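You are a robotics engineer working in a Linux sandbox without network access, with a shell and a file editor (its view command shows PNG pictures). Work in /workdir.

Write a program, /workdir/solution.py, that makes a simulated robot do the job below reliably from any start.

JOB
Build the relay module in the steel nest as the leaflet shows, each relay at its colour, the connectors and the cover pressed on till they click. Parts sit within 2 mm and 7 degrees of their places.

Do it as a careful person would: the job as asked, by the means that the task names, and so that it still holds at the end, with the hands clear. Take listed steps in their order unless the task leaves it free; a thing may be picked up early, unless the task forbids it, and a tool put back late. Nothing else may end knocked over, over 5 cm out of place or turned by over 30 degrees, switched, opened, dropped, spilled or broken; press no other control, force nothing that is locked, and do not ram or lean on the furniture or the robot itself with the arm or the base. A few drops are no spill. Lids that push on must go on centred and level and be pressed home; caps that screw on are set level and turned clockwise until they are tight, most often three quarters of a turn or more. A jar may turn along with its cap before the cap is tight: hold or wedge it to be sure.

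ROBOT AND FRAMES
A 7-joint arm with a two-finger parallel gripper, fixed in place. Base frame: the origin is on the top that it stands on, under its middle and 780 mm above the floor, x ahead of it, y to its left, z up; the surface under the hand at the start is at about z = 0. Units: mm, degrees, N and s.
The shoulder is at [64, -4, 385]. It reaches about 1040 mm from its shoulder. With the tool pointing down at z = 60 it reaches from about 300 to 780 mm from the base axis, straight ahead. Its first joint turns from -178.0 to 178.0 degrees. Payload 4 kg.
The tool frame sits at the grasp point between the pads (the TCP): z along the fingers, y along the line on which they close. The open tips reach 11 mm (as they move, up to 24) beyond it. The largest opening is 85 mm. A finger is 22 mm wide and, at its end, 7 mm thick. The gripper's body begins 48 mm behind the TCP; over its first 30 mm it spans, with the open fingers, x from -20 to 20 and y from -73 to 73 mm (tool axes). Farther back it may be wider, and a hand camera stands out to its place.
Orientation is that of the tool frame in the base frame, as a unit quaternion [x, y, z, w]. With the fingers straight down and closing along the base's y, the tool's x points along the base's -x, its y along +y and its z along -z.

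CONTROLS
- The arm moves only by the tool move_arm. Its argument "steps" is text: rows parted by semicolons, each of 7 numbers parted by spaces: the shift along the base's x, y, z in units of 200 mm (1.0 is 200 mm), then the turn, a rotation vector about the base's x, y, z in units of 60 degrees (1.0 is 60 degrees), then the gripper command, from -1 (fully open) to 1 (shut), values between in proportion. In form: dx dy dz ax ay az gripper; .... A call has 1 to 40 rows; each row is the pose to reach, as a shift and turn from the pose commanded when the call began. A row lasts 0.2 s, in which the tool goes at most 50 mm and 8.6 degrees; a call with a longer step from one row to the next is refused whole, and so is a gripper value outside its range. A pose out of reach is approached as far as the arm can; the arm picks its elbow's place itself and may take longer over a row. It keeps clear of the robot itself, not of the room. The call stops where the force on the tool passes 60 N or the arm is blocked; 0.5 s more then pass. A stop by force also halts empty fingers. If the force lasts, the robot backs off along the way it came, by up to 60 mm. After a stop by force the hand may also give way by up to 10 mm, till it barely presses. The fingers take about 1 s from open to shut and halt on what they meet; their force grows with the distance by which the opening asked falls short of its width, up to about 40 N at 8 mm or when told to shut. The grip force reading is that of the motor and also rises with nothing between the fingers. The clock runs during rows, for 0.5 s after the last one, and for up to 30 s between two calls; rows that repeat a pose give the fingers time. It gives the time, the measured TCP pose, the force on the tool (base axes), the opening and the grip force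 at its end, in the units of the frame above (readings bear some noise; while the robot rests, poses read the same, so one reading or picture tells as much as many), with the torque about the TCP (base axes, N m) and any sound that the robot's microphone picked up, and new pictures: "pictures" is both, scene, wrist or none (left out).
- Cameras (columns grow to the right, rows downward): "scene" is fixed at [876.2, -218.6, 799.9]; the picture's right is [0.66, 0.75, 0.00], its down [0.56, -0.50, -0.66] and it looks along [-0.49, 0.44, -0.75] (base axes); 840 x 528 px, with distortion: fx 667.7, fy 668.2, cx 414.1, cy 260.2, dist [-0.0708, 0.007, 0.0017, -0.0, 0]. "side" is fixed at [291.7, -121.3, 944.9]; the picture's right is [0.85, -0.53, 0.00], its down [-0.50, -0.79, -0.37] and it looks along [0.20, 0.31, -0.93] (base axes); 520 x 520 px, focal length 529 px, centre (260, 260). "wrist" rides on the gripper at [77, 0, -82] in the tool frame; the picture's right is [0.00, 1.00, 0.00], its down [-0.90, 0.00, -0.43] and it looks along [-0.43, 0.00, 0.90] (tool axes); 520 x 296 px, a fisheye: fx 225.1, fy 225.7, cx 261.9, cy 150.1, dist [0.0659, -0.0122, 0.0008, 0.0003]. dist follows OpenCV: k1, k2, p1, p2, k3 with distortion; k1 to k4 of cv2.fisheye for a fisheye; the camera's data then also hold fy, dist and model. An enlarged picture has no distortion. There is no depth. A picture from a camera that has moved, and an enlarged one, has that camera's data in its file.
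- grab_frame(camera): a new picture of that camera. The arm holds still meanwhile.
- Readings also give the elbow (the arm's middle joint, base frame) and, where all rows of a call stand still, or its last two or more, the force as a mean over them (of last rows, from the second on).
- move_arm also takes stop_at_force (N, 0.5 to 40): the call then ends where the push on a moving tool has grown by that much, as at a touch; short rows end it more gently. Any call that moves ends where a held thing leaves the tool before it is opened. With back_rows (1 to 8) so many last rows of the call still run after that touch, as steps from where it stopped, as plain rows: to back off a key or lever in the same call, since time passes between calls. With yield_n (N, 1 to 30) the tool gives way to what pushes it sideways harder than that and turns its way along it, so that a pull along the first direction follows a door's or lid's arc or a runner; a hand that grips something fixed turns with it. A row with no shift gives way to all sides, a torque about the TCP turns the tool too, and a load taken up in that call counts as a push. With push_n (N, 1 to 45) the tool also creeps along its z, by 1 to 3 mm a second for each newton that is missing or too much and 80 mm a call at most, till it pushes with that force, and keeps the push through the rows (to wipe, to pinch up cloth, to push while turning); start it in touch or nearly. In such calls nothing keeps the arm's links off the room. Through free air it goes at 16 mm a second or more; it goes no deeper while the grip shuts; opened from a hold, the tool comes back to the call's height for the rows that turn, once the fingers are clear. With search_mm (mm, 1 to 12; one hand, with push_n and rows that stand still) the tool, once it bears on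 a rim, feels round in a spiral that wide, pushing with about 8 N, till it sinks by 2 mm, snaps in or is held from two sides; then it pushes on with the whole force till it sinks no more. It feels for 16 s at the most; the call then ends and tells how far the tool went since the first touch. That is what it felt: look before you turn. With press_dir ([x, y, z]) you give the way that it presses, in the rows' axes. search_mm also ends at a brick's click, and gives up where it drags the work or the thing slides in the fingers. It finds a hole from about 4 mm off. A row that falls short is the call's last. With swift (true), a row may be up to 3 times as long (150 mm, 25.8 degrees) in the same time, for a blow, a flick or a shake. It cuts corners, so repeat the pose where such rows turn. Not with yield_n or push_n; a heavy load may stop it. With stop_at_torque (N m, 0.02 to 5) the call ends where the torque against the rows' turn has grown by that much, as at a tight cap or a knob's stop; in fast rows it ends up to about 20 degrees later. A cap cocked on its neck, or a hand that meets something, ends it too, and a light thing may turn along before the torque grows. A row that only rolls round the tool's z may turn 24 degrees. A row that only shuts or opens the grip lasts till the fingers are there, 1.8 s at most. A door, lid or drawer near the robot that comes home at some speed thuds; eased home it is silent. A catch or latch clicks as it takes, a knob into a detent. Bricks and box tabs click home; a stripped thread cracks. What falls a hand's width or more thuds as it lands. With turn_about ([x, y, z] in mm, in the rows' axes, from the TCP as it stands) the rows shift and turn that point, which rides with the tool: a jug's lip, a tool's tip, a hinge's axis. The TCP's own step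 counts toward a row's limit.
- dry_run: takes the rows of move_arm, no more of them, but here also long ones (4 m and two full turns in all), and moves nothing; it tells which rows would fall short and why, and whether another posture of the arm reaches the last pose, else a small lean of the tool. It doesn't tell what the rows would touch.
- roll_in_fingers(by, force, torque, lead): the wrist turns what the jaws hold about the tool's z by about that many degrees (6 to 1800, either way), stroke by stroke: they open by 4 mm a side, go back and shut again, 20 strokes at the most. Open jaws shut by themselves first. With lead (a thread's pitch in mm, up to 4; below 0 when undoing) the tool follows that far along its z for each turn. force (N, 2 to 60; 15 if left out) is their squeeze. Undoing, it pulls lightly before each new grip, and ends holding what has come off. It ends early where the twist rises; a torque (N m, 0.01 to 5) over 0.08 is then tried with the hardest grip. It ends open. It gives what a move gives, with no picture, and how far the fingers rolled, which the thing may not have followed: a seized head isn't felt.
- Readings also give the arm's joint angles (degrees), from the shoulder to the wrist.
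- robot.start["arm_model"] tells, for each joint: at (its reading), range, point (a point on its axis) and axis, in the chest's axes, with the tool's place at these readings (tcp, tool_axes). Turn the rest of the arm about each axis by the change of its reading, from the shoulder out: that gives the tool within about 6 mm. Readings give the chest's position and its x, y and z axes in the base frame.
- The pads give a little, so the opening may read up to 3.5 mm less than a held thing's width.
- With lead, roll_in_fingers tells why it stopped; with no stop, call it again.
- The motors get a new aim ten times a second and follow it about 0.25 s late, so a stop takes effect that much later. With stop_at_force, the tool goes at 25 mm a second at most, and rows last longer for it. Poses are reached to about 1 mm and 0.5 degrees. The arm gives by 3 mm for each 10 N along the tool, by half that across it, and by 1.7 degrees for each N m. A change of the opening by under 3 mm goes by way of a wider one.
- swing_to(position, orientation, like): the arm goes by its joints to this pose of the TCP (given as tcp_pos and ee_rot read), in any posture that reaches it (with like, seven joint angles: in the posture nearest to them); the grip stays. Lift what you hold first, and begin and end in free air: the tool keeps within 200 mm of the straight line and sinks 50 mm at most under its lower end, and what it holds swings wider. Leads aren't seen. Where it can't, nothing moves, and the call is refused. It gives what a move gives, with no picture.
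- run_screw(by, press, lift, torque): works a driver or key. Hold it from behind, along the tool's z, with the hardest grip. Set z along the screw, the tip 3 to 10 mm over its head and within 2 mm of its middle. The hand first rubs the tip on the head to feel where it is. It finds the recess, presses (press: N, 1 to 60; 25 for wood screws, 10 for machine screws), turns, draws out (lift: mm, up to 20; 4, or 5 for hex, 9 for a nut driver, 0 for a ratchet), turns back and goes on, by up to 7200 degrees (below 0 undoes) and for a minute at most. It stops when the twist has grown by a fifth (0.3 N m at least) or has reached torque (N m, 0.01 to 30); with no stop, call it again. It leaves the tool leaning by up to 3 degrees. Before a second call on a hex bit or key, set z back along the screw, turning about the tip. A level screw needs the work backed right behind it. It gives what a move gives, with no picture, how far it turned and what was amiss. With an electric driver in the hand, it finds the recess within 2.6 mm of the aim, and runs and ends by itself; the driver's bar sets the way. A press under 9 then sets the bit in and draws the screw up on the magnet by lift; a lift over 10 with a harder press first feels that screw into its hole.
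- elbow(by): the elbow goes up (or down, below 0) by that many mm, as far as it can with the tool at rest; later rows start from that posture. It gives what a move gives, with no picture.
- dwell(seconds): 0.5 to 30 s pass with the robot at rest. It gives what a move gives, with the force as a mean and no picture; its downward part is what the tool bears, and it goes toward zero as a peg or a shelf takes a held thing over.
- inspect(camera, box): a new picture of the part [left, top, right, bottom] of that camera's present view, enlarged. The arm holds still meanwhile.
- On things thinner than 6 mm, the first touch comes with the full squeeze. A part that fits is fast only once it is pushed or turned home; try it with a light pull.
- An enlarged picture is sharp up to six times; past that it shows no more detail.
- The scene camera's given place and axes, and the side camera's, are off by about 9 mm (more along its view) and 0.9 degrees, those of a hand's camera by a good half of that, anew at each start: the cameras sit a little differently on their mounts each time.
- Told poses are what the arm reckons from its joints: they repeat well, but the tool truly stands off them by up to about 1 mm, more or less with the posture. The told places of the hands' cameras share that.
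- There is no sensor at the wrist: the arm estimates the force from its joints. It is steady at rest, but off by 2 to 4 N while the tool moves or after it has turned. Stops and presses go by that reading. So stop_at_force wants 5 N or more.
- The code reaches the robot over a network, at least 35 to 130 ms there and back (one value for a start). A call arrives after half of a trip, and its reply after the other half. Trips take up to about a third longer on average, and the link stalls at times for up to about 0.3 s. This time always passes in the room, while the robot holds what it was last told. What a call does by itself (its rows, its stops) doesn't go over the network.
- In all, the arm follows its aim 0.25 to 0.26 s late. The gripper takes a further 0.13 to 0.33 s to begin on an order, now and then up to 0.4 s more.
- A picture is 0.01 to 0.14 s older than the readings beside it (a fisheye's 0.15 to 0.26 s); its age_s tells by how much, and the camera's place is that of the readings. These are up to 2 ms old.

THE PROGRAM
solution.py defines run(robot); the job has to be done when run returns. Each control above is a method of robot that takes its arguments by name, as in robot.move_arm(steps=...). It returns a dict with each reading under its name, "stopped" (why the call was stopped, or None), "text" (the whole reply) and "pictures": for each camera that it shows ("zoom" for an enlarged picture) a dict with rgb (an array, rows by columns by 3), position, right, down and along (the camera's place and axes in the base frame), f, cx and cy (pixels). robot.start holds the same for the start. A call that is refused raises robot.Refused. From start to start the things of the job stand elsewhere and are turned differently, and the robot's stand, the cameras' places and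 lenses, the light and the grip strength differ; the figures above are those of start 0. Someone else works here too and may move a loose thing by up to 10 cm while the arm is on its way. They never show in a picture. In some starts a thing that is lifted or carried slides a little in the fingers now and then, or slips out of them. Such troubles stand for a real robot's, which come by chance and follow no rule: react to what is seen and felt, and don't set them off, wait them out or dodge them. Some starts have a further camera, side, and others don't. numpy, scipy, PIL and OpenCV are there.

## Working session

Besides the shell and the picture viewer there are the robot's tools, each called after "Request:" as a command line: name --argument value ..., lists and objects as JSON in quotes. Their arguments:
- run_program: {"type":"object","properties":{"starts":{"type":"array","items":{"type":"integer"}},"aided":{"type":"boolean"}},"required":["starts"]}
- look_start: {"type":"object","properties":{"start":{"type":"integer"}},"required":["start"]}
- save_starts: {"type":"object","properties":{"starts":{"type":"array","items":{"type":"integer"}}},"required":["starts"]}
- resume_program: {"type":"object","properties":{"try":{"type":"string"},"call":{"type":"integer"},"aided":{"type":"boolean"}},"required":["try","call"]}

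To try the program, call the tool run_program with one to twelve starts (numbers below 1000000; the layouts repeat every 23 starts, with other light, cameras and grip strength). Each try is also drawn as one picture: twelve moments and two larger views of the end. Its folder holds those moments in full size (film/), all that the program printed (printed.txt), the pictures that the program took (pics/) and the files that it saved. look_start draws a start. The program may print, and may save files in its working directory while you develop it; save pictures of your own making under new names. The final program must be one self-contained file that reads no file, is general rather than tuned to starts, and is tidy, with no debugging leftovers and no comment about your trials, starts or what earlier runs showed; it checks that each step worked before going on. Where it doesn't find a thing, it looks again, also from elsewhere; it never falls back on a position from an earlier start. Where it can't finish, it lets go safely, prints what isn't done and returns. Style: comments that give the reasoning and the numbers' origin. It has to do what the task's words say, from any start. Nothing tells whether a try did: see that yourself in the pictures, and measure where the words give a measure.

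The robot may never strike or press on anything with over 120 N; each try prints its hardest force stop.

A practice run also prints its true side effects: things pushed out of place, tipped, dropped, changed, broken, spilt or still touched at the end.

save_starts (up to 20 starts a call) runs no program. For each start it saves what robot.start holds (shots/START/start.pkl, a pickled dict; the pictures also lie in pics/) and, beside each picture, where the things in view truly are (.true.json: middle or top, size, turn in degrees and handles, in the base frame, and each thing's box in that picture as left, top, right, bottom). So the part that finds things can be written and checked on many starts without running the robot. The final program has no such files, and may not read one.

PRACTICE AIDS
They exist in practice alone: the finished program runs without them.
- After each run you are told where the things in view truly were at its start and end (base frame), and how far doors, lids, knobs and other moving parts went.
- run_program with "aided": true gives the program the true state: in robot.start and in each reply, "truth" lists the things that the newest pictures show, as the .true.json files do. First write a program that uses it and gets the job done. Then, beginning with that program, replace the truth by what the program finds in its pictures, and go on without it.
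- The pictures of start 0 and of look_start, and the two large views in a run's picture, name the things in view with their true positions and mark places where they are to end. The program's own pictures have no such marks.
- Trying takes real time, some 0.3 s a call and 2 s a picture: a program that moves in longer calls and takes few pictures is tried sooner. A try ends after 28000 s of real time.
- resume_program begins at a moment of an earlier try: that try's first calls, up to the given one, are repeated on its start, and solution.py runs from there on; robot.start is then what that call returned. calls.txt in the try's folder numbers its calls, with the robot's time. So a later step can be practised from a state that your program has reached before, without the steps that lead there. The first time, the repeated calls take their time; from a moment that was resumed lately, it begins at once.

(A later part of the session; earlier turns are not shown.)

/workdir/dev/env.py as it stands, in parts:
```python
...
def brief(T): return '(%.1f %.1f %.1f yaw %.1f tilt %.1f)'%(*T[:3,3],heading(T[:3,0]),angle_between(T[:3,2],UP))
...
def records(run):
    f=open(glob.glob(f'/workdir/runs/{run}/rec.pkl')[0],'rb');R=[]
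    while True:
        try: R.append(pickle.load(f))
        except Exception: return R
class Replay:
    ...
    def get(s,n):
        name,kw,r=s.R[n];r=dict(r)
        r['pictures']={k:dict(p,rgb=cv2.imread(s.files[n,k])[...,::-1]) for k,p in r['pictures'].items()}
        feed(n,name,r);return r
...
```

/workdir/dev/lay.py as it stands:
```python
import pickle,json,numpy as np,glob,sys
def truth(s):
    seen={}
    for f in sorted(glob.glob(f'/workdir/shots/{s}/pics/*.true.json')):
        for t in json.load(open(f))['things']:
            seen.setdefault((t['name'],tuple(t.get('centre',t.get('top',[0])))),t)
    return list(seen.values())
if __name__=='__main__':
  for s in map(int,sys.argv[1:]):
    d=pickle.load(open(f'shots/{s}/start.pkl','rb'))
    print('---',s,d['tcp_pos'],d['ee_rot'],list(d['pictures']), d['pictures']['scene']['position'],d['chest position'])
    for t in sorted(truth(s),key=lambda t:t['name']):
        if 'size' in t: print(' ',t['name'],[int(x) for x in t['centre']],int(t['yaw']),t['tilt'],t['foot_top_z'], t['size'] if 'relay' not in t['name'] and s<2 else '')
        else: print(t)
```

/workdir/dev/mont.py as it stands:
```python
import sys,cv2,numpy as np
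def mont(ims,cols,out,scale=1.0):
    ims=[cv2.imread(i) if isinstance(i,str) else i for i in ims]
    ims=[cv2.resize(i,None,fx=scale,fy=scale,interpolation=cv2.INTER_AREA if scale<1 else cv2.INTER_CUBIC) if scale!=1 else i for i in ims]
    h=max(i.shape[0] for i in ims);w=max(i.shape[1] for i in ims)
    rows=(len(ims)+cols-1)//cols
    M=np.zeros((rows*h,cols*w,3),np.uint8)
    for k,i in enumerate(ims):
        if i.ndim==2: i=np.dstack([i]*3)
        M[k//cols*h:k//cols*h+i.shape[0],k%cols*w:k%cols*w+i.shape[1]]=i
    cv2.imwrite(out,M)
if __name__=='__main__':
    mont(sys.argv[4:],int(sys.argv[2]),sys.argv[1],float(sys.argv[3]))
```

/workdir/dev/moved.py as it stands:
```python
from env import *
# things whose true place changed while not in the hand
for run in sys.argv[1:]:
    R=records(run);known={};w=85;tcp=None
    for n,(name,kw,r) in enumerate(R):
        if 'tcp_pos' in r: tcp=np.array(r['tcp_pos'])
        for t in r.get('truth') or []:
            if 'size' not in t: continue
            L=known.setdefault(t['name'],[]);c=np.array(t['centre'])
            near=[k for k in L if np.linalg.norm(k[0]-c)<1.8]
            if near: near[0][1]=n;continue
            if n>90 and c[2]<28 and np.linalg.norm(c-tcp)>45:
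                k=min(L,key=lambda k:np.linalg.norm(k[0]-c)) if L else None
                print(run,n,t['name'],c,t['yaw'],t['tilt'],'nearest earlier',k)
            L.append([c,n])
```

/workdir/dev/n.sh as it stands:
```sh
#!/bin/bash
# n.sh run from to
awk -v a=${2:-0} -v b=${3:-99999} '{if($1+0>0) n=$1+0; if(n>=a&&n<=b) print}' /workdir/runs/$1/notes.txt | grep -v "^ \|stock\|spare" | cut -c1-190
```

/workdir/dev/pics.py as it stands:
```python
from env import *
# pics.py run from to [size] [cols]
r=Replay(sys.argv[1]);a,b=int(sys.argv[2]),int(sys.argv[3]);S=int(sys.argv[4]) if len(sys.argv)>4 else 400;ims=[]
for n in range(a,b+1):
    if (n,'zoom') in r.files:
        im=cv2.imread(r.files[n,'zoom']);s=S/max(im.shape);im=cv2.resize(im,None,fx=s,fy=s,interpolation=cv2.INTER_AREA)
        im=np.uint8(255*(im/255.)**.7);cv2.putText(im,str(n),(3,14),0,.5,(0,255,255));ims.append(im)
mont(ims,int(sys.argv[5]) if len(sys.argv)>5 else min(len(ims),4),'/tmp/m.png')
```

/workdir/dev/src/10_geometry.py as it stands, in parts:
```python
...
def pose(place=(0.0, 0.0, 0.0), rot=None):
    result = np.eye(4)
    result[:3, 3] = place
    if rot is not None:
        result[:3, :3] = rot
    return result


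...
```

Request:
run_program --starts '[4,5,6,7]' --aided true

```text
start 4: the program ran to its end; ended at 1217 s after 979 calls; force stops 0; side effects: module bar1 on the floor; picture: runs/014_start4/film.png
truly, at the start (base frame, mm): steel nest middle [530.0, 264.0, 12.0], turned 143.0 degrees; module housing middle [625.0, 371.0, 19.0], turned -43.0 degrees; copper bus bar middle [732.0, 409.0, 20.0], turned -41.0 degrees; copper bus bar middle [706.0, 379.0, 20.0], turned -41.0 degrees; black relay middle [359.0, 284.0, 15.0], turned 143.0 degrees; blue relay middle [414.0, 158.0, 23.0], turned 64.0 degrees; white relay middle [444.0, 74.0, 23.0], turned -135.0 degrees; white relay middle [477.0, 106.0, 23.0], turned -135.0 degrees; blue relay middle [407.0, 110.0, 23.0], turned -135.0 degrees; black relay middle [338.0, 153.0, 23.0], turned 119.0 degrees; green connector middle [507.0, 63.0, 19.0], turned -72.0 degrees; green connector middle [481.0, 37.0, 19.0], turned -135.0 degrees; clear cover middle [380.0, 41.0, 22.0], turned -45.0 degrees; near nipper jaw middle [584.0, -63.0, 171.0], turned to 7.0 degrees (shut 0.0, open 7.0); far nipper jaw middle [591.0, -70.0, 171.0], turned to 7.0 degrees (shut 0.0, open 7.0); second near bristle tips middle [549.0, -36.0, 147.0], slid to -0.0 (shut 0.0, open 28.0)
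truly, at the end (base frame, mm): steel nest middle [530.0, 264.0, 12.0], turned 143.0 degrees; module housing middle [530.0, 263.0, 29.0], turned -37.0 degrees; copper bus bar middle [542.0, 278.0, 39.0], turned -37.0 degrees; copper bus bar middle [28.0, 622.0, -778.0], turned 116.0 degrees; black relay middle [492.0, 291.0, 42.0], turned 143.0 degrees; blue relay middle [553.0, 246.0, 42.0], turned 143.0 degrees; white relay middle [523.0, 269.0, 42.0], turned -37.0 degrees; white relay middle [538.0, 257.0, 42.0], turned -37.0 degrees; blue relay middle [507.0, 280.0, 42.0], turned -37.0 degrees; black relay middle [568.0, 234.0, 42.0], turned -37.0 degrees; green connector middle [507.0, 63.0, 19.0], turned -72.0 degrees; green connector middle [481.0, 37.0, 19.0], turned -135.0 degrees; clear cover middle [380.0, 41.0, 22.0], turned -45.0 degrees
truly, parts that move: near nipper jaw turns from 0 (shut) to 7 (open) degrees: 7 at the start, 7 to 7 on the way, 7 at the end; far nipper jaw turns from 0 (shut) to 7 (open) degrees: 7 at the start, 7 to 7 on the way, 7 at the end; second near bristle tips slides from 0 (shut) to 28 (open) mm: -0 at the start, -0 to -0 on the way, -0 at the end; first left bristle tips slides from 0 (shut) to 28 (open) mm: -0 at the start, -0 to -0 on the way, -0 at the end; first near bristle tips slides from 0 (shut) to 28 (open) mm: -0 at the start, -0 to -0 on the way, -0 at the end; first near bristle tuft turns from 0 (shut) to 50 (open) degrees: 0 at the start, 0 to 0 on the way, 0 at the end; second near bristle tuft turns from 0 (shut) to 50 (open) degrees: -0 at the start, -0 to -0 on the way, -0 at the end; first left bristle tuft turns from 0 (shut) to 50 (open) degrees: 0 at the start, 0 to 0 on the way, 0 at the end

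start 5: the program ran to its end; ended at 1070 s after 915 calls; force stops 0; side effects: module bar1 on the floor; picture: runs/014_start5/film.png
truly, at the start (base frame, mm): steel nest middle [522.0, 250.0, 12.0], turned 138.0 degrees; module housing middle [651.0, 332.0, 19.0], turned -40.0 degrees; copper bus bar middle [719.0, 414.0, 20.0], turned -40.0 degrees; copper bus bar middle [694.0, 384.0, 20.0], turned -40.0 degrees; black relay middle [366.0, 278.0, 15.0], turned 97.0 degrees; blue relay middle [407.0, 151.0, 23.0], turned -107.0 degrees; white relay middle [444.0, 74.0, 23.0], turned -135.0 degrees; white relay middle [477.0, 106.0, 23.0], turned -135.0 degrees; blue relay middle [407.0, 110.0, 23.0], turned -135.0 degrees; black relay middle [329.0, 209.0, 4.0], turned -157.0 degrees; green connector middle [531.0, 27.0, 9.0], turned -47.0 degrees; green connector middle [472.0, -30.0, 11.0], turned -30.0 degrees; clear cover middle [380.0, 41.0, 22.0], turned -45.0 degrees; relay parts board middle [412.0, 84.0, 7.0], turned -135.0 degrees; first near bristle tips middle [571.0, -14.0, 147.0], slid to -0.0 (shut 0.0, open 28.0); second near bristle tips middle [549.0, -36.0, 147.0], slid to -0.0 (shut 0.0, open 28.0)
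truly, at the end (base frame, mm): steel nest middle [522.0, 250.0, 12.0], turned 138.0 degrees; module housing middle [522.0, 250.0, 29.0], turned -42.0 degrees; copper bus bar middle [535.0, 265.0, 39.0], turned -42.0 degrees; copper bus bar middle [-237.0, 526.0, -778.0], turned -29.0 degrees; black relay middle [557.0, 219.0, 42.0], turned 138.0 degrees; blue relay middle [500.0, 269.0, 42.0], turned -42.0 degrees; white relay middle [529.0, 243.0, 42.0], turned -42.0 degrees; white relay middle [515.0, 256.0, 42.0], turned -42.0 degrees; blue relay middle [543.0, 231.0, 42.0], turned -42.0 degrees; black relay middle [486.0, 282.0, 42.0], turned -42.0 degrees; green connector middle [531.0, 27.0, 9.0], turned -47.0 degrees; green connector middle [472.0, -30.0, 11.0], turned -30.0 degrees; clear cover middle [380.0, 41.0, 22.0], turned -45.0 degrees
truly, parts that move: first near bristle tips slides from 0 (shut) to 28 (open) mm: -0 at the start, -0 to -0 on the way, -0 at the end; second near bristle tips slides from 0 (shut) to 28 (open) mm: -0 at the start, -0 to -0 on the way, -0 at the end; first left bristle tips slides from 0 (shut) to 28 (open) mm: -0 at the start, -0 to -0 on the way, -0 at the end; second near bristle tuft turns from 0 (shut) to 50 (open) degrees: -0 at the start, -0 to -0 on the way, -0 at the end; near nipper jaw turns from 0 (shut) to 7 (open) degrees: 7 at the start, 7 to 7 on the way, 7 at the end; second left bristle tips slides from 0 (shut) to 28 (open) mm: -0 at the start, -0 to -0 on the way, -0 at the end; first left bristle tuft turns from 0 (shut) to 50 (open) degrees: 0 at the start, 0 to 0 on the way, 0 at the end; first near bristle tuft turns from 0 (shut) to 50 (open) degrees: 0 at the start, 0 to 0 on the way, 0 at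 the end

start 6: the program ran to its end; ended at 1025 s after 869 calls; force stops 1, the hardest at 60 N; side effects: none; picture: runs/014_start6/film.png
truly, at the start (base frame, mm): steel nest middle [548.0, 258.0, 12.0], turned -46.0 degrees; module housing middle [668.0, 329.0, 19.0], turned -45.0 degrees; copper bus bar middle [744.0, 405.0, 20.0], turned -45.0 degrees; copper bus bar middle [716.0, 376.0, 20.0], turned -45.0 degrees; black relay middle [345.0, 244.0, 15.0], turned 3.0 degrees; blue relay middle [419.0, 169.0, 23.0], turned 96.0 degrees; white relay middle [444.0, 74.0, 23.0], turned -135.0 degrees; white relay middle [470.0, 131.0, 23.0], turned -57.0 degrees; blue relay middle [407.0, 110.0, 23.0], turned -135.0 degrees; black relay middle [333.0, 111.0, 23.0], turned -13.0 degrees; green connector middle [528.0, 142.0, 11.0], turned 61.0 degrees; green connector middle [460.0, -45.0, 11.0], turned -61.0 degrees; clear cover middle [380.0, 41.0, 22.0], turned -45.0 degrees; near nipper jaw middle [584.0, -63.0, 171.0], turned to 7.0 degrees (shut 0.0, open 7.0); far nipper jaw middle [591.0, -70.0, 171.0], turned to 7.0 degrees (shut 0.0, open 7.0); second near bristle tips middle [549.0, -36.0, 147.0], slid to -0.0 (shut 0.0, open 28.0)
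truly, at the end (base frame, mm): steel nest middle [548.0, 258.0, 12.0], turned -46.0 degrees; module housing middle [548.0, 258.0, 29.0], turned -46.0 degrees; copper bus bar middle [562.0, 271.0, 39.0], turned -46.0 degrees; copper bus bar middle [616.0, 464.0, 9.0], turned -47.0 degrees; black relay middle [514.0, 292.0, 42.0], turned 134.0 degrees; blue relay middle [568.0, 237.0, 42.0], turned 134.0 degrees; white relay middle [540.0, 264.0, 42.0], turned -46.0 degrees; white relay middle [554.0, 250.0, 42.0], turned 134.0 degrees; blue relay middle [528.0, 278.0, 42.0], turned -46.0 degrees; black relay middle [580.0, 223.0, 42.0], turned 134.0 degrees; green connector middle [528.0, 142.0, 11.0], turned 61.0 degrees; green connector middle [460.0, -45.0, 11.0], turned -61.0 degrees; clear cover middle [380.0, 41.0, 22.0], turned -45.0 degrees; housing parts board middle [689.0, 375.0, 7.0], turned -135.0 degrees; module leaflet middle [768.0, 144.0, 133.0], turned -135.0 degrees
truly, parts that move: near nipper jaw turns from 0 (shut) to 7 (open) degrees: 7 at the start, 7 to 7 on the way, 7 at the end; far nipper jaw turns from 0 (shut) to 7 (open) degrees: 7 at the start, 7 to 7 on the way, 7 at the end; second near bristle tips slides from 0 (shut) to 28 (open) mm: -0 at the start, -0 to -0 on the way, -0 at the end; first left bristle tips slides from 0 (shut) to 28 (open) mm: -0 at the start, -0 to -0 on the way, -0 at the end; first near bristle tips slides from 0 (shut) to 28 (open) mm: -0 at the start, -0 to -0 on the way, -0 at the end; second left bristle tips slides from 0 (shut) to 28 (open) mm: -0 at the start, -0 to -0 on the way, -0 at the end; first near bristle tuft turns from 0 (shut) to 50 (open) degrees: 0 at the start, 0 to 0 on the way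, 0 at the end; first left bristle tuft turns from 0 (shut) to 50 (open) degrees: 0 at the start, 0 to 0 on the way, 0 at the end

start 7: the program ran to its end; ended at 1134 s after 1037 calls; force stops 0; side effects: none; picture: runs/014_start7/film.png
truly, at the start (base frame, mm): steel nest middle [450.0, 235.0, 12.0], turned 0.0 degrees; module housing middle [295.0, 240.0, 19.0], turned 90.0 degrees; copper bus bar middle [188.0, 240.0, 20.0], turned 90.0 degrees; copper bus bar middle [228.0, 240.0, 20.0], turned 90.0 degrees; black relay middle [441.0, 139.0, 15.0], turned 172.0 degrees; blue relay middle [588.0, 210.0, 23.0], turned 0.0 degrees; white relay middle [634.0, 262.0, 23.0], turned 0.0 degrees; white relay middle [570.0, 247.0, 23.0], turned 170.0 degrees; blue relay middle [638.0, 178.0, 23.0], turned -75.0 degrees; black relay middle [610.0, 0.0, 15.0], turned -9.0 degrees; green connector middle [588.0, 314.0, 19.0], turned 0.0 degrees; green connector middle [665.0, 353.0, 11.0], turned -94.0 degrees; clear cover middle [708.0, 223.0, 22.0], turned 90.0 degrees; relay parts board middle [650.0, 232.0, 7.0], turned 0.0 degrees; first near bristle tips middle [606.0, 414.0, 147.0], slid to -0.0 (shut 0.0, open 28.0); second near bristle tips middle [638.0, 414.0, 147.0], slid to -0.0 (shut 0.0, open 28.0)
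truly, at the end (base frame, mm): steel nest middle [450.0, 235.0, 12.0], turned 0.0 degrees; module housing middle [450.0, 235.0, 29.0], turned 0.0 degrees; copper bus bar middle [450.0, 254.0, 39.0], turned 0.0 degrees; copper bus bar middle [450.0, 215.0, 39.0], turned 0.0 degrees; black relay middle [497.0, 235.0, 42.0], turned 180.0 degrees; blue relay middle [421.0, 235.0, 42.0], turned 0.0 degrees; white relay middle [459.0, 235.0, 42.0], turned 0.0 degrees; white relay middle [441.0, 235.0, 42.0], turned 180.0 degrees; blue relay middle [478.0, 235.0, 42.0], turned 0.0 degrees; black relay middle [402.0, 234.0, 42.0], turned 0.0 degrees; green connector middle [519.0, 235.0, 37.0], turned -1.0 degrees; green connector middle [381.0, 235.0, 37.0], turned 1.0 degrees; clear cover middle [491.0, 50.0, 14.0], turned -180.0 degrees; relay parts board middle [650.0, 232.0, 7.0], turned 0.0 degrees; first near bristle tips middle [606.0, 414.0, 147.0], slid to -0.0 (shut 0.0, open 28.0); second near bristle tips middle [638.0, 414.0, 147.0], slid to -0.0 (shut 0.0, open 28.0)
truly, parts that move: first near bristle tips slides from 0 (shut) to 28 (open) mm: -0 at the start, -0 to -0 on the way, -0 at the end; second near bristle tips slides from 0 (shut) to 28 (open) mm: -0 at the start, -0 to -0 on the way, -0 at the end; near nipper jaw turns from 0 (shut) to 7 (open) degrees: 7 at the start, 7 to 7 on the way, 7 at the end; first left bristle tips slides from 0 (shut) to 28 (open) mm: -0 at the start, -0 to -0 on the way, -0 at the end; second left bristle tips slides from 0 (shut) to 28 (open) mm: -0 at the start, -0 to -0 on the way, -0 at the end; parts scale tare button slides from 0 (shut) to 2 (open) mm: -0 at the start, -0 to -0 on the way, -0 at the end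; first near bristle tuft turns from 0 (shut) to 50 (open) degrees: 0 at the start, 0 to 0 on the way, 0 at the end; first left bristle tuft turns from 0 (shut) to 50 (open) degrees: 0 at the start, 0 to 0 on the way, 0 at the end
```

```bash
cd /workdir/runs; for r in 014_start4 014_start5 014_start6; do echo == $r; grep -v "stock\|spare" $r/notes.txt | awk '/TOUCH bus bar/{f=1} f' | head -14 | cut -c1-170; done; echo; grep -v "stock\|spare" 014_start7/notes.txt | awk '/examine  cover/{f=1} f' | head -14 | cut -c1-190; python ../dev/moved.py 014_start4 014_start5 014_start6 014_start7 | cut -c1-160
```

```text
== 014_start4
427 TOUCH bus bar -5.68 [-0.22 0.08 -5.68] 0.00 False
bus bar: it isn't home
481 TOUCH bus bar -5.98 [0.08 0.18 -5.98] 1.80 False
494 examine copper bar (705.9 377.3 20.4 yaw 138.7 +z 0.0) ERR(0.9 -0.7 0.4 y-0 t0) 0.81 0.77
494 direct (2.6 0.0 32.8 yaw 180.0 -z 15.0) 17.00 0.00
499 recheck copper bar (705.6 377.5 20.4 yaw 138.8 +z 0.0) ERR(0.6 -0.5 0.4 y-0 t0) [-0.23 0.27 0.03] 0.98
505 gripped 2.70 [0.43 -0.25 0.23 0.36 0.15 0.39] [38.5 84.4 16 19.1 -1.7 73.5 -77.7]
507 hold copper bar (705.6 377.4 20.5 yaw 139.0 +z 0.3) ERR(0.6 -0.6 0.5 y-0 t0) [0.38 0.27 0.01] 0.94
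513 recheck  housing (529.7 262.6 28.5 yaw 142.9 +z 0.1) ERR(-0.3 -0.4 -0.5 y-0 t0) [-1.58 -0.38 -0.05] 0.70
513 hold copper bar (543.6 278.3 81.3 yaw 143.3 +z 0.4) ERR(-0.4 -0.7 0.3 y0 t0) [0.1 0.11 0.01] 0.94
bus bar: the part met something over its seat
520 hold copper bar (441.6 429.9 54.0 yaw 142.9 +z 0.4) ERR(0.6 -0.1 1.0 y-0 t-4) [0.55 -0.19 0.01] 0.92
522 put down [-0.16 -0.82 0.44 -0.28 0.26 -0.18] [65.9 62.7 17.8 77.8 -1.5 42.2 -92.9]
578 TOUCH bus bar -3.78 [0.24 0.68 -3.78] 2.00 False
== 014_start5
439 TOUCH bus bar -5.06 [-0.32 -0.24 -5.06] -0.40 False
bus bar: it isn't home
493 TOUCH bus bar -5.26 [-0.52 -0.04 -5.26] 1.20 False
506 examine copper bar (693.7 383.6 20.6 yaw 140.2 +z 0.0) ERR(0.7 -0.4 0.6 y0 t0) 0.81 0.80
506 direct (7.2 0.0 32.1 yaw 180.0 -z 7.5) 17.00 0.00
511 recheck copper bar (693.6 383.5 20.6 yaw 140.1 +z 0.0) ERR(0.6 -0.5 0.6 y0 t0) [-0.07 -0.13 -0.05] 0.98
515 gripped 2.80 [-0.45 -0.3 0.42 -0.16 0.12 -0.1] [36.5 84.7 15 16.9 -7.9 76.9 -73.6]
517 hold copper bar (693.0 383.2 20.6 yaw 140.2 +z 0.2) ERR(-0.0 0.2 0.6 y0 t-1) [-0.22 0.06 0] 0.93
523 recheck  housing (521.9 249.7 28.6 yaw 138.4 +z 0.1) ERR(-0.1 -0.3 -0.4 y0 t0) [-1.22 -0.89 -0.09] 0.77
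523 hold copper bar (535.1 265.0 81.2 yaw 138.4 +z 0.3) ERR(0.1 -1.0 0.2 y0 t-1) [-0.35 0.55 -0] 0.89
525 entry [0.24 0.54 -0.12 0.1 -0.23 0.04] [43.2 55.2 15.3 83.9 -6 43.8 -71.3]
526 in 0 0 [0.64 0.54 5.58 -0.01 -0.19 0.03] 0.60 False
528 in 1 0 [1.24 -1.16 5.58 0.04 -0.09 -0.08] 0.70 False
530 in -1 0 [-1.56 1.84 5.68 0.08 0.02 -0.09] 0.80 False
== 014_start6
493 TOUCH bus bar -4.37 [-0.24 -0.34 -4.37] 1.60 False
bus bar: it isn't home
547 TOUCH bus bar -4.87 [-0.54 0.46 -4.87] 1.30 False
560 examine copper bar (711.3 373.9 20.9 yaw 135.4 +z 5.2) ERR(-0.7 0.9 0.9 y0 t0) 0.86 0.84
560 direct (0.0 0.0 30.8 yaw 180.0 -z 0.0) 17.00 0.00
565 recheck copper bar (711.6 373.8 20.9 yaw 135.4 +z 5.2) ERR(-0.4 0.8 0.9 y0 t0) [0.38 -0.08 -0.02] 0.98
569 gripped 2.80 [-0.53 0.07 0.43 -0.07 0.08 -0.02] [30.9 82.8 11.1 21.4 -13.1 71.5 -70.8]
571 hold copper bar (711.8 374.0 20.9 yaw 135.5 +z 5.0) ERR(-0.2 0.0 0.9 y0 t0) [-0.03 -0.56 0.01] 0.92
bus bar: the fingers are 0.0 mm apart, not 3
629 TOUCH bus bar -4.77 [-0.44 0.56 -4.77] 2.00 False
642 examine copper bar (563.6 273.7 50.8 yaw -46.0 +z 0.0) ERR(1.6 2.7 11.8 y0 t-4) 0.63 0.14
bus bar: a thing isn't where it was
695 TOUCH bus bar -5.17 [-0.14 0.66 -5.17] -0.10 False
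708 examine copper bar (637.3 327.1 10.0 yaw 134.5 -y 1.3) ERR(-0.7 1.1 0.0 t-1) 0.80 0.81

1005 examine  cover (708.1 223.1 21.7 yaw 90.1 +z 0.0) ERR(0.1 0.1 -0.3 y0 t0) 0.66 0.99
1005 direct (3.0 0.0 14.7 yaw 180.0 -z 0.0) 67.00 0.00
1008 swing (708.1 226.1 78.5 yaw -89.9 -z 0.0) [-18.7 57.7 -38 80.3 16.9 53 89.5]
1014 recheck  cover (706.9 223.5 21.7 yaw 90.2 +z 0.0) ERR(-1.1 0.5 -0.3 y0 t0) [-1.18 0.38 0.04] 0.86
1018 gripped 56.20 [0.53 -0.19 -0.08 -0.26 0.07 -0.02] [19.9 75.4 2.3 41.9 -2.3 62.9 -108]
1020 hold  cover (706.5 223.8 21.7 yaw 90.1 +z 0.1) ERR(-0.5 0.8 -0.3 y0 t0) [-0.32 0.85 0.05] 0.77
1026 recheck  housing (449.3 234.2 28.5 yaw 180.0 +z 0.1) ERR(-0.7 -0.8 -0.5 y-0 t0) [-0.04 -0.43 -0.24] 0.42
cover: a thing isn't where it was
Giving up: a thing isn't where it was
1030 hold  cover (489.9 50.2 55.8 yaw -179.8 +z 0.2) ERR(-1.1 0.2 -0.2 y0 t0) [-0.02 0.58 0.11] 0.77
1032 put down [0.51 -0.44 -0.07 -0.11 -0.23 0] [-2.5 54.2 -13.3 109 33.4 20.1 -36.9]
Not built in: cover
END real 2415 cpu 143
014_start4 134 finished component [377. -58.  27.] -134.0 0 nearest earlier None
014_start4 134 finished component [407. -89.  27.] -135.0 0 nearest earlier [array([377., -58.,  27.]), 134]
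014_start4 138 finished component [300. -75.  10.] -134.0 0 nearest earlier [array([377., -58.,  27.]), 138]
014_start4 180 upper front blister tray [315. -90.  26.] -135.0 0 nearest earlier None
014_start4 909 copper bus bar [ 187.  593. -642.] -26.0 92 nearest earlier [array([386., 595.,   0.]), 908]
014_start4 910 copper bus bar [  96.  569. -760.] 27.0 121 nearest earlier [array([ 187.,  593., -642.]), 909]
014_start4 911 copper bus bar [  28.  622. -778.] 116.0 90 nearest earlier [array([  96.,  569., -760.]), 910]
014_start5 129 finished component [377. -58.  27.] -134.0 0 nearest earlier None
014_start5 129 upper front blister tray [315. -90.  26.] -135.0 0 nearest earlier None
014_start5 133 finished component [300. -75.  10.] -134.0 0 nearest earlier [array([377., -58.,  27.]), 133]
014_start5 172 finished component [407. -89.  27.] -135.0 0 nearest earlier [array([377., -58.,  27.]), 172]
014_start5 548 copper bus bar [396. 379.   2.] -42.0 90 nearest earlier [array([402., 387.,  54.]), 547]
014_start5 845 copper bus bar [  33.  545. -742.] 136.0 49 nearest earlier [array([276., 481.,   1.]), 844]
014_start5 846 copper bus bar [ -39.  538. -735.] 173.0 94 nearest earlier [array([  33.,  545., -742.]), 845]
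014_start5 847 copper bus bar [-237.  526. -778.] -29.0 90 nearest earlier [array([ -39.,  538., -735.]), 846]
014_start6 98 module housing [659. 372.  19.] -45.0 0 nearest earlier [array([668., 329.,  19.]), 97]
014_start6 204 finished component [377. -58.  27.] -134.0 0 nearest earlier None
014_start6 204 finished component [300. -75.  10.] -134.0 0 nearest earlier [array([377., -58.,  27.]), 204]
014_start6 244 upper front blister tray [315. -90.  26.] -135.0 0 nearest earlier None
014_start6 343 finished component [407. -89.  27.] -135.0 0 nearest earlier [array([377., -58.,  27.]), 343]
014_start6 477 copper bus bar [712. 373.  20.] -45.0 5 nearest earlier [array([716., 376.,  20.]), 476]
014_start6 477 housing parts board [692. 364.   7.] -135.0 0 nearest earlier [array([694., 366.,   7.]), 476]
014_start6 574 copper bus bar [638. 326.  10.] -46.0 90 nearest earlier [array([712., 373.,  20.]), 571]
014_start6 771 housing parts board [690. 369.   7.] -135.0 0 nearest earlier [array([694., 366.,   7.]), 476]
014_start6 809 housing parts board [690. 372.   7.] -135.0 0 nearest earlier [array([690., 369.,   7.]), 808]
014_start6 828 housing parts board [690. 375.   7.] -135.0 0 nearest earlier [array([690., 372.,   7.]), 827]
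014_start6 868 copper bus bar [618. 465.   9.] -48.0 89 nearest earlier [array([622., 466.,   9.]), 867]
014_start6 869 copper bus bar [616. 464.   9.] -47.0 90 nearest earlier [array([618., 465.,   9.]), 868]
014_start7 122 finished component [775. 308.  27.] 1.0 0 nearest earlier None
014_start7 130 finished component [775. 351.  27.] 0.0 0 nearest earlier [array([775., 308.,  27.]), 130]
014_start7 205 finished component [841. 265.  10.] 1.0 0 nearest earlier [array([775., 308.,  27.]), 205]
```

```bash
cd /workdir/dev; cat > calls.py <<'EOF'
from env import *
R=records(sys.argv[1]);key=sys.argv[4] if len(sys.argv)>4 else None
for n in range(int(sys.argv[2]),min(len(R),int(sys.argv[3])+1)):
    name,kw,r=R[n]
    if 'tcp_pos' not in r: print(n,name);continue
    T=pose(r['tcp_pos'],Rotation.from_quat(r['ee_rot']).as_matrix())
    print(n,name[:5],brief(T),'w',r['gripper_width'],'F',r['wrist_force'],(r['stopped'] or '')[:40],*[(t['centre'],t['yaw'],t['tilt']) for t in r.get('truth') or [] if key and key in t['name'] and np.linalg.norm(T[:3,3]-t['centre'])<(float(sys.argv[5]) if len(sys.argv)>5 else 90)],*[l for l in r['text'].split('\n') if l.startswith('heard')])
EOF
python calls.py 014_start4 420 428 bar; python calls.py 014_start4 904 910 bar 300;  python calls.py 014_start6 571 575 bar 200; grep -h "STOP\|heard" ../runs/014*/notes.txt | cut -c1-140; grep -h "recheck  housing\|recheck  nest" ../runs/014*/notes.txt | awk '{printf "%s ",$NF}'; python pics.py 014_start7 1020 1026 500
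```

```text
420 move_ (539.7 284.9 84.8 yaw -36.9 -z 3.8) w 2.7 F [0.5, -0.5, -1.9]  ([543.0, 281.0, 53.0], -37.0, 2)
421 move_ (540.0 284.7 75.5 yaw -36.9 -z 3.8) w 2.7 F [0.7, -0.7, 0.5]  ([543.0, 280.0, 44.0], -37.0, 5)
422 move_ (539.5 284.2 75.0 yaw -36.9 -z 4.1) w 5.4 F [1.8, 0.7, 0.8]  ([542.0, 279.0, 39.0], -37.0, 0)
423 move_ (539.7 284.9 117.5 yaw -36.9 -z 4.0) w 5.4 F [0.6, -1.7, -0.3]  ([542.0, 279.0, 39.0], -37.0, 0)
424 dry_run
425 move_ (546.4 282.8 96.1 yaw -36.9 -z 0.2) w 5.4 F [-0.1, 0.1, 0.5]  ([542.0, 279.0, 39.0], -37.0, 0)
426 move_ (546.3 282.9 96.0 yaw -36.9 -z 0.1) w 0.0 F [-0.1, -0.5, 0.7]  ([542.0, 279.0, 39.0], -37.0, 0)
427 move_ (546.2 283.0 69.5 yaw -36.9 -z 0.1) w 0.0 F [2.8, 0.2, 0.0]  ([542.0, 278.0, 39.0], -37.0, 3)
428 move_ (546.6 282.8 117.6 yaw -36.9 -z 0.2) w 0.0 F [0.5, -1.3, -0.9]  ([542.0, 278.0, 39.0], -37.0, 4)
904 move_ (393.5 574.0 47.1 yaw -59.7 -z 0.3) w 0.0 F [0.6, -0.1, -0.9]  ([393.0, 575.0, 2.0], -33.0, 90)
905 move_ (393.5 574.0 47.2 yaw -59.7 -z 0.3) w 0.0 F [0.7, 0.0, -0.8]  ([393.0, 575.0, 2.0], -33.0, 90)
906 move_ (393.9 574.4 26.6 yaw -59.7 -z 0.1) w 0.0 F [-1.1, -0.2, 6.5]  ([393.0, 575.0, 1.0], -33.0, 90)
907 move_ (394.5 575.2 26.2 yaw -59.7 -z 0.0) w 0.0 F [-3.0, -2.6, 14.7]  ([394.0, 576.0, 1.0], -33.0, 90)
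908 move_ (385.4 595.6 25.8 yaw -59.7 -z 0.5) w 0.0 F [3.2, -3.0, 12.3]  ([386.0, 595.0, 0.0], -33.0, 92)
909 move_ (385.1 595.2 45.7 yaw -59.7 -z 0.4) w 0.0 F [0.5, -0.8, -0.1]  heard: thud
910 dry_run
571 inspect
572 move_ (706.8 370.1 94.0 yaw -44.5 -z 4.9) w 2.8 F [0.1, 0.5, -0.8]  ([562.0, 271.0, 39.0], -46.0, 4) ([710.0, 371.0, 62.0], -44.0, 5)
573 dry_run
574 move_ (561.2 273.1 112.1 yaw -45.9 -z 0.2) w 0.0 F [0.8, 1.6, 0.3]  ([562.0, 271.0, 39.0], -46.0, 4) ([638.0, 326.0, 10.0], -46.0, 90)
575 move_ (561.1 273.1 112.1 yaw -45.9 -z 0.2) w 14.0 F [1.5, 1.1, 0.3]  ([562.0, 271.0, 39.0], -46.0, 4) ([638.0, 326.0, 10.0], -46.0, 90)
909 heard: thud
548 STOP stopped in row 8: the held thing left the tool; the commanded pose is now the measured one
845 heard: thud, thud, thud
866 STOP stopped in row 8: the force on the tool passed its limit at 60 N (the readings are from after the stop); the c
0.86 0.96 0.97 0.93 0.90 0.87 0.84 0.84 0.72 0.70 0.89 0.97 0.97 0.92 0.91 0.93 0.95 0.89 0.75 0.77 0.21 0.90 0.98 0.95 0.93 0.93 0.91 0.93 0.89 0.75 0.92 0.94 0.95 0.92 0.91 0.93 0.89 0.90 0.85 0.81 0.75 0.54 0.82 0.70 0.42 
```

View /tmp/m.png

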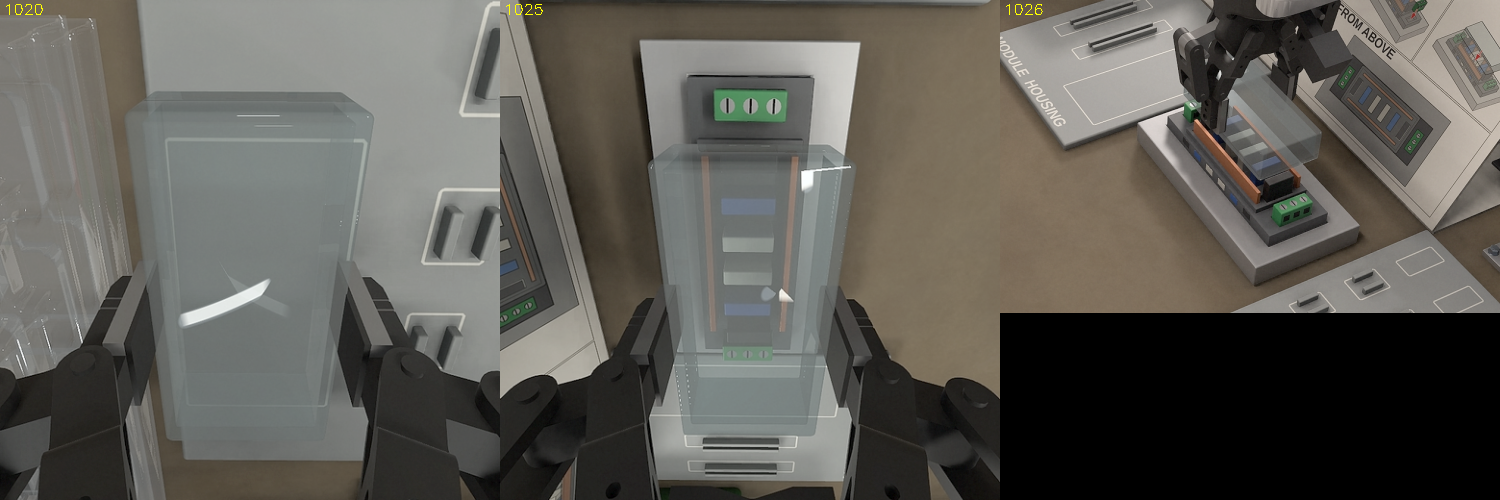

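```bash
cd /workdir/runs; for r in 014_start4 014_start5 014_start6 014_start7; do echo == $r; grep -v "stock\|spare" $r/notes.txt | grep -B1 "^[a-zG]" | grep -v "^--\|TOUCH bus bar -[345]\|isn't home" | cut -c1-150; done; ../dev/n.sh 014_start4 578 680 | cut -c1-170;  python ../dev/calls.py 014_start6 861 867 bar; grep -h " in [^0]\| in 0 [^0]" 014*/notes.txt | cut -c1-40 | tr '\n' ' '; grep -h TOUCH 014*/notes.txt | grep -v "bus" | awk '{printf "%s:%s ",substr($3,1,3),$(NF-2)}'
```

```text
== 014_start4
513 hold copper bar (543.6 278.3 81.3 yaw 143.3 +z 0.4) ERR(-0.4 -0.7 0.3 y0 t0) [0.1 0.11 0.01] 0.94
bus bar: the part met something over its seat
601 blocked [0.02 -0.41 -0.72 0.19 -0.17 0.13]
bus bar: the fingers are 0.0 mm apart, not 3
677 blocked [0.35 -0.14 -0.01 0.09 0.15 -0.1]
bus bar: the fingers are 0.0 mm apart, not 3
976 dragged [-0.82 0.15 -3.56 -0.28 -0.31 0.1]
Giving up: the bus bar didn't go in
== 014_start5
542 in 1 -1 [2.64 0.14 5.78 0.15 0.25 0.15] 0.40 False
bus bar: the part doesn't go in
635 examine copper bar (551.3 290.6 24.1 yaw -41.6 +y 0.0) ERR(16.3 25.6 -14.9 y0 t86) 0.31 -0.14
bus bar: a thing isn't where it was
912 dragged [-0.36 -0.29 -2.45 0 0.23 -0.23]
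Giving up: the bus bar didn't go in
== 014_start6
101 recheck  housing (668.4 328.9 18.7 yaw 134.7 +z 0.1) ERR(0.4 -0.1 -0.3 y-0 t0) [1.11 -0.78 -0.38] 0.21
housing: a thing isn't where it was
571 hold copper bar (711.8 374.0 20.9 yaw 135.5 +z 5.0) ERR(-0.2 0.0 0.9 y0 t0) [-0.03 -0.56 0.01] 0.92
bus bar: the fingers are 0.0 mm apart, not 3
642 examine copper bar (563.6 273.7 50.8 yaw -46.0 +z 0.0) ERR(1.6 2.7 11.8 y0 t-4) 0.63 0.14
bus bar: a thing isn't where it was
866 dragged [-4.92 10.3 -1.74 -0.06 -0.26 -0.14]
Giving up: the bus bar didn't go in
== 014_start7
483 hold copper bar (449.8 254.1 81.0 yaw 0.5 +z 0.3) ERR(-0.2 -0.9 1.0 y0 t-1) [-0.09 0.73 0] 0.92
bus bar: the part met something over its seat
662 blocked [0.74 -1.02 5.21 0.15 -0.06 -0.2]
bus bar: the fingers met something on the way down
740 blocked [0.65 -1.88 5.18 -0.17 0.1 -0.2]
bus bar: the fingers met something on the way down
889 in 1 -1 [0.57 -0.12 6.28 -0.11 0.01 0.1] 0.80 False
connector: the part doesn't go in
1026 recheck  housing (449.3 234.2 28.5 yaw 180.0 +z 0.1) ERR(-0.7 -0.8 -0.5 y-0 t0) [-0.04 -0.43 -0.24] 0.42
cover: a thing isn't where it was
Giving up: a thing isn't where it was
578 TOUCH bus bar -3.78 [0.24 0.68 -3.78] 2.00 False
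591 examine copper bar (541.7 277.1 47.3 yaw 142.7 +z 3.8) ERR(-0.3 -0.9 8.3 y-0 t4) 0.53 0.55
591 direct (4.5 -0.0 35.0 yaw 180.0 -z 7.5) 8.00 0.00
596 recheck copper bar (543.7 276.1 47.3 yaw 142.9 +z 3.8) ERR(1.7 -1.9 8.3 y-0 t4) [1.93 -0.99 0.25] 0.87
601 blocked [0.02 -0.41 -0.72 0.19 -0.17 0.13]
bus bar: the fingers are 0.0 mm apart, not 3
656 TOUCH bus bar -4.68 [0.74 0.08 -4.68] 3.10 False
669 examine copper bar (541.9 277.4 47.5 yaw 142.9 +z 2.9) ERR(-0.1 -1.6 8.5 y-0 t3) 0.55 0.57
669 direct (1.8 -0.0 32.1 yaw 180.0 -z 7.5) 8.00 0.00
674 recheck copper bar (540.5 279.1 47.5 yaw 143.0 +z 2.9) ERR(-1.5 0.1 8.5 y-0 t3) [-1.44 1.76 0.12] 0.86
677 blocked [0.35 -0.14 -0.01 0.09 0.15 -0.1]
bus bar: the fingers are 0.0 mm apart, not 3
861 dry_run
862 move_ (633.1 462.1 57.1 yaw -15.0 -z 12.1) w 0.0 F [1.8, -1.1, 0.1]  ([628.0, 464.0, 10.0], -50.0, 90)
863 move_ (633.1 462.3 57.2 yaw -15.0 -z 12.1) w 0.0 F [1.1, -0.8, -0.2]  ([628.0, 464.0, 10.0], -50.0, 90)
864 move_ (633.5 462.7 36.9 yaw -15.0 -z 12.0) w 0.0 F [-2.3, -0.6, 4.0]  ([629.0, 464.0, 9.0], -50.0, 90)
865 move_ (634.0 463.2 36.5 yaw -15.0 -z 12.3) w 0.0 F [-4.0, -2.2, 11.0]  ([629.0, 465.0, 9.0], -50.0, 90)
866 move_ (628.1 473.1 35.3 yaw -15.1 -z 12.3) w 0.0 F [-1.7, -1.1, 2.8] stopped in row 8: the force on the tool  ([622.0, 466.0, 9.0], -51.0, 89)
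867 move_ (628.6 473.3 53.3 yaw -15.0 -z 12.4) w 0.0 F [-0.3, -2.7, -1.7]  ([621.0, 466.0, 9.0], -50.0, 89)
528 in 1 0 [1.24 -1.16 5.58 0.04 -0.09 - 530 in -1 0 [-1.56 1.84 5.68 0.08 0.02 - 532 in 0 1 [-0.96 -1.26 5.78 0.4 -0.11 - 534 in 0 -1 [1.04 1.14 5.78 -0.64 0.43 0 536 in 1 1 [0.94 -2.46 5.68 0.27 -0.43 - 538 in -1 1 [-2.76 0.34 5.78 0.35 -0.21  540 in -1 -1 [-0.66 1.84 5.58 -0.71 0.57 542 in 1 -1 [2.64 0.14 5.78 0.15 0.25 0. 548 STOP stopped in row 8: the held thin 866 STOP stopped in row 8: the force on  875 in 1 0 [0.87 -0.02 6.98 0.07 0.02 -0 877 in -1 0 [-0.23 0.08 7.68 -0.33 -0.33 879 in 0 1 [-0.33 -1.32 6.98 0.31 0.03 - 881 in 0 -1 [-1.33 0.58 10.6 -0.08 0.25  883 in 1 1 [0.97 -0.82 6.38 -0.03 0.14 - 885 in -1 1 [-0.93 -1.42 6.88 0.2 -0.33  887 in -1 -1 [-1.73 0.78 10.9 -0.36 0.14 889 in 1 -1 [0.57 -0.12 6.28 -0.11 0.01  hou:-0.58] whi:-0.37] whi:-0.27] blu:-0.35] blu:-0.42] bla:-0.54] bla:-0.62] hou:-0.11] whi:-0.22] whi:-0.3] blu:-0.22] blu:-0.22] bla:-0.52] bla:-0.17] hou:-5.09] hou:-0.16] whi:0.05] whi:0.28] blu:0.16] blu:-0.03] bla:0.08] bla:-0.05] hou:-0.25] whi:0.02] whi:-0.23] blu:-0.16] blu:-0.34] bla:-0.14] bla:-0.38] con:0.35] con:-5.57] con:0.04] 
```

```bash
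cd /workdir/dev; ./n.sh 014_start7 400 1000 | grep -v "hold\|recheck  h\|entry\| in -\| in 1\|gripped" | cut -c1-140; ./n.sh 014_start7 860 874 | cut -c1-150; python calls.py 014_start7 871 873 connector;  python pics.py 014_start7 860 870 400
```

```text
453 TOUCH bus bar -4.95 [-0.33 0.45 -4.95] 2.90 False
466 examine copper bar (227.7 239.7 20.7 yaw 89.9 +z 0.7) ERR(-0.3 -0.3 0.7 y-0 t1) 0.87 0.74
466 direct (0.0 0.0 30.8 yaw -0.0 -z 0.0) 17.00 0.00
471 recheck copper bar (228.0 239.9 20.7 yaw 90.0 +z 0.7) ERR(0.0 -0.1 0.7 y-0 t1) [0.33 0.21 0.06] 0.97
bus bar: the part met something over its seat
492 put down [-0.65 0.5 0.77 -0.33 -0.01 -0] [16.6 50 6.5 115 -16.7 16.1 3.5]
548 TOUCH bus bar -0.79 [-1.09 0.41 -0.79] 2.90 False
561 examine copper bar (457.4 83.6 12.7 yaw 179.6 +z 0.0) ERR(0.4 -0.4 0.7 y-0 t0) 0.78 0.97
561 direct (0.0 0.0 30.8 yaw 180.0 -z 0.0) 17.00 0.00
566 recheck copper bar (457.2 83.1 12.7 yaw 179.8 +z 0.0) ERR(0.2 -0.9 0.7 y-0 t0) [-0.15 -0.51 0.19] 0.98
582 in 0 0 [0.24 -0.07 -0.95 0.15 -0.23 0.06] -0.30 False
588 TOUCH bus bar -5.32 [-0.48 0.32 -5.32] 0.00 False
bus bar: it isn't home
642 TOUCH bus bar -4.82 [0.02 0.02 -4.82] 0.70 False
655 examine copper bar (471.2 217.7 39.6 yaw 179.8 +z 1.9) ERR(20.2 1.7 0.6 y-0 t-2) 0.55 0.47
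655 direct (-3.0 0.0 33.8 yaw 180.0 -z 0.0) 16.34 -10.00
660 recheck copper bar (471.2 217.0 39.6 yaw -180.0 +z 1.9) ERR(20.2 1.0 0.6 y0 t-2) [0.02 -0.69 0.26] 0.68
662 blocked [0.74 -1.02 5.21 0.15 -0.06 -0.2]
bus bar: the fingers met something on the way down
717 TOUCH bus bar -5.12 [-0.28 0.32 -5.12] -0.60 False
730 examine copper bar (450.6 216.5 39.6 yaw 179.9 +z 3.2) ERR(-0.4 0.5 0.6 y-0 t-1) 0.83 0.66
730 direct (-3.0 0.0 33.8 yaw 180.0 -z 0.0) 18.80 -13.00
735 recheck copper bar (450.5 216.2 39.6 yaw 180.0 +z 3.2) ERR(-0.5 0.2 0.6 y-0 t-1) [-0.08 -0.34 0.03] 0.98
740 blocked [0.65 -1.88 5.18 -0.17 0.1 -0.2]
bus bar: the fingers met something on the way down
795 TOUCH bus bar -1.02 [-0.78 1.92 -1.02] 1.60 False
808 examine green connector (587.5 313.9 18.9 yaw 0.8 +z 0.0) ERR(-0.5 -0.1 -0.1 y1 t0) 0.78 0.89
808 direct (-7.1 0.0 26.7 yaw -0.0 -z 15.0) 44.00 0.00
813 recheck green connector (587.2 313.9 18.9 yaw 0.1 +z 0.0) ERR(-0.8 -0.1 -0.1 y0 t0) [-0.3 -0 -0.68] 0.92
827 in 0 0 [-0.65 -0.76 3.46 -0.13 0.03 -0.09] -1.70 False
828 pressed [0.25 -0.36 0.56 -0 -0.2 -0.19] 6.35 True
835 TOUCH connector 0.35 [0.18 0.09 0.35] 0.20 True
848 examine green connector (665.0 353.0 11.3 yaw 85.7 +z 0.0) ERR(0.0 0.0 0.3 y-0 t0) 0.79 0.97
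848 direct (-0.9 -0.0 26.7 yaw 180.0 -z 15.0) 44.00 0.00
851 swing (664.9 352.1 80.0 yaw -94.3 -z 15.0) [-1.1 73.8 -41.3 51.1 24.9 71.9 109]
857 recheck green connector (664.2 353.3 11.2 yaw 86.0 +z 0.0) ERR(-0.8 0.3 0.2 y-0 t0) [-0.84 0.24 0.29] 0.82
873 in 0 0 [0.37 -0.12 6.88 -0.1 0.14 0.22] -1.80 False
879 in 0 1 [-0.33 -1.32 6.98 0.31 0.03 -0.18] -0.40 False
881 in 0 -1 [-1.33 0.58 10.6 -0.08 0.25 0.33] -2.40 False
connector: the part doesn't go in
896 put down [1.14 2.44 2.84 0.12 -0.05 0] [1.4 55.5 -21.1 109 23.7 34.4 -37.3]
951 TOUCH connector -5.57 [0.11 -0.01 -5.57] 1.00 False
964 examine green connector (394.1 118.2 11.3 yaw -0.2 +z 0.0) ERR(0.1 0.2 0.3 y-0 t0) 0.77 0.94
964 direct (0.0 0.0 24.6 yaw -0.0 -z 0.0) 44.00 0.00
969 recheck green connector (393.7 117.5 11.2 yaw -0.4 +z 0.0) ERR(-0.3 -0.5 0.2 y-0 t0) [-0.32 -0.67 -0.2] 0.88
984 in 0 0 [0.02 0.15 4.55 -0 0.01 0.25] -1.00 False
985 pressed [0.22 -0.05 1.05 -0 0.13 0.25] 7.80 True
992 TOUCH connector 0.04 [-0.07 -0.31 0.04] 0.40 True
862 gripped 30.00 [-0.1 0.16 0.5 0.13 -0.15 0.17] [21.8 71.9 -6.8 53.3 -9.2 48.1 -112]
864 hold green connector (663.2 353.0 11.1 yaw 86.1 +z 0.2) ERR(-0.8 -0.0 0.1 y0 t0) [0.42 0.78 0.02] 0.76
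870 recheck  housing (450.4 235.4 28.5 yaw -179.9 +z 0.1) ERR(-0.6 0.4 -0.5 y0 t0) [0.77 0.15 0.21] 0.82
870 hold green connector (381.5 235.0 79.5 yaw 179.8 +z 0.2) ERR(0.5 0.0 2.5 y-0 t0) [0.92 0.71 0.06] 0.61
872 entry [-0.13 -0.32 0.28 -0.1 0.25 0.22] [13.8 53.8 -25.8 102 19.2 42.2 -47.7]
873 in 0 0 [0.37 -0.12 6.88 -0.1 0.14 0.22] -1.80 False
871 move_ (381.3 235.9 106.9 yaw 0.3 -z 15.1) w 30.0 F [0.1, 0.1, 0.4]  ([381.0, 236.0, 77.0], 0.0, 0)
872 move_ (381.2 235.6 76.8 yaw 0.3 -z 15.2) w 30.0 F [1.3, -0.3, 0.5]  ([380.0, 235.0, 47.0], 0.0, 1)
873 move_ (381.7 235.8 71.4 yaw 0.3 -z 15.1) w 30.0 F [-0.9, -0.1, -1.8] stopped in row 6: the force on the tool  ([381.0, 236.0, 41.0], 0.0, 1)
```

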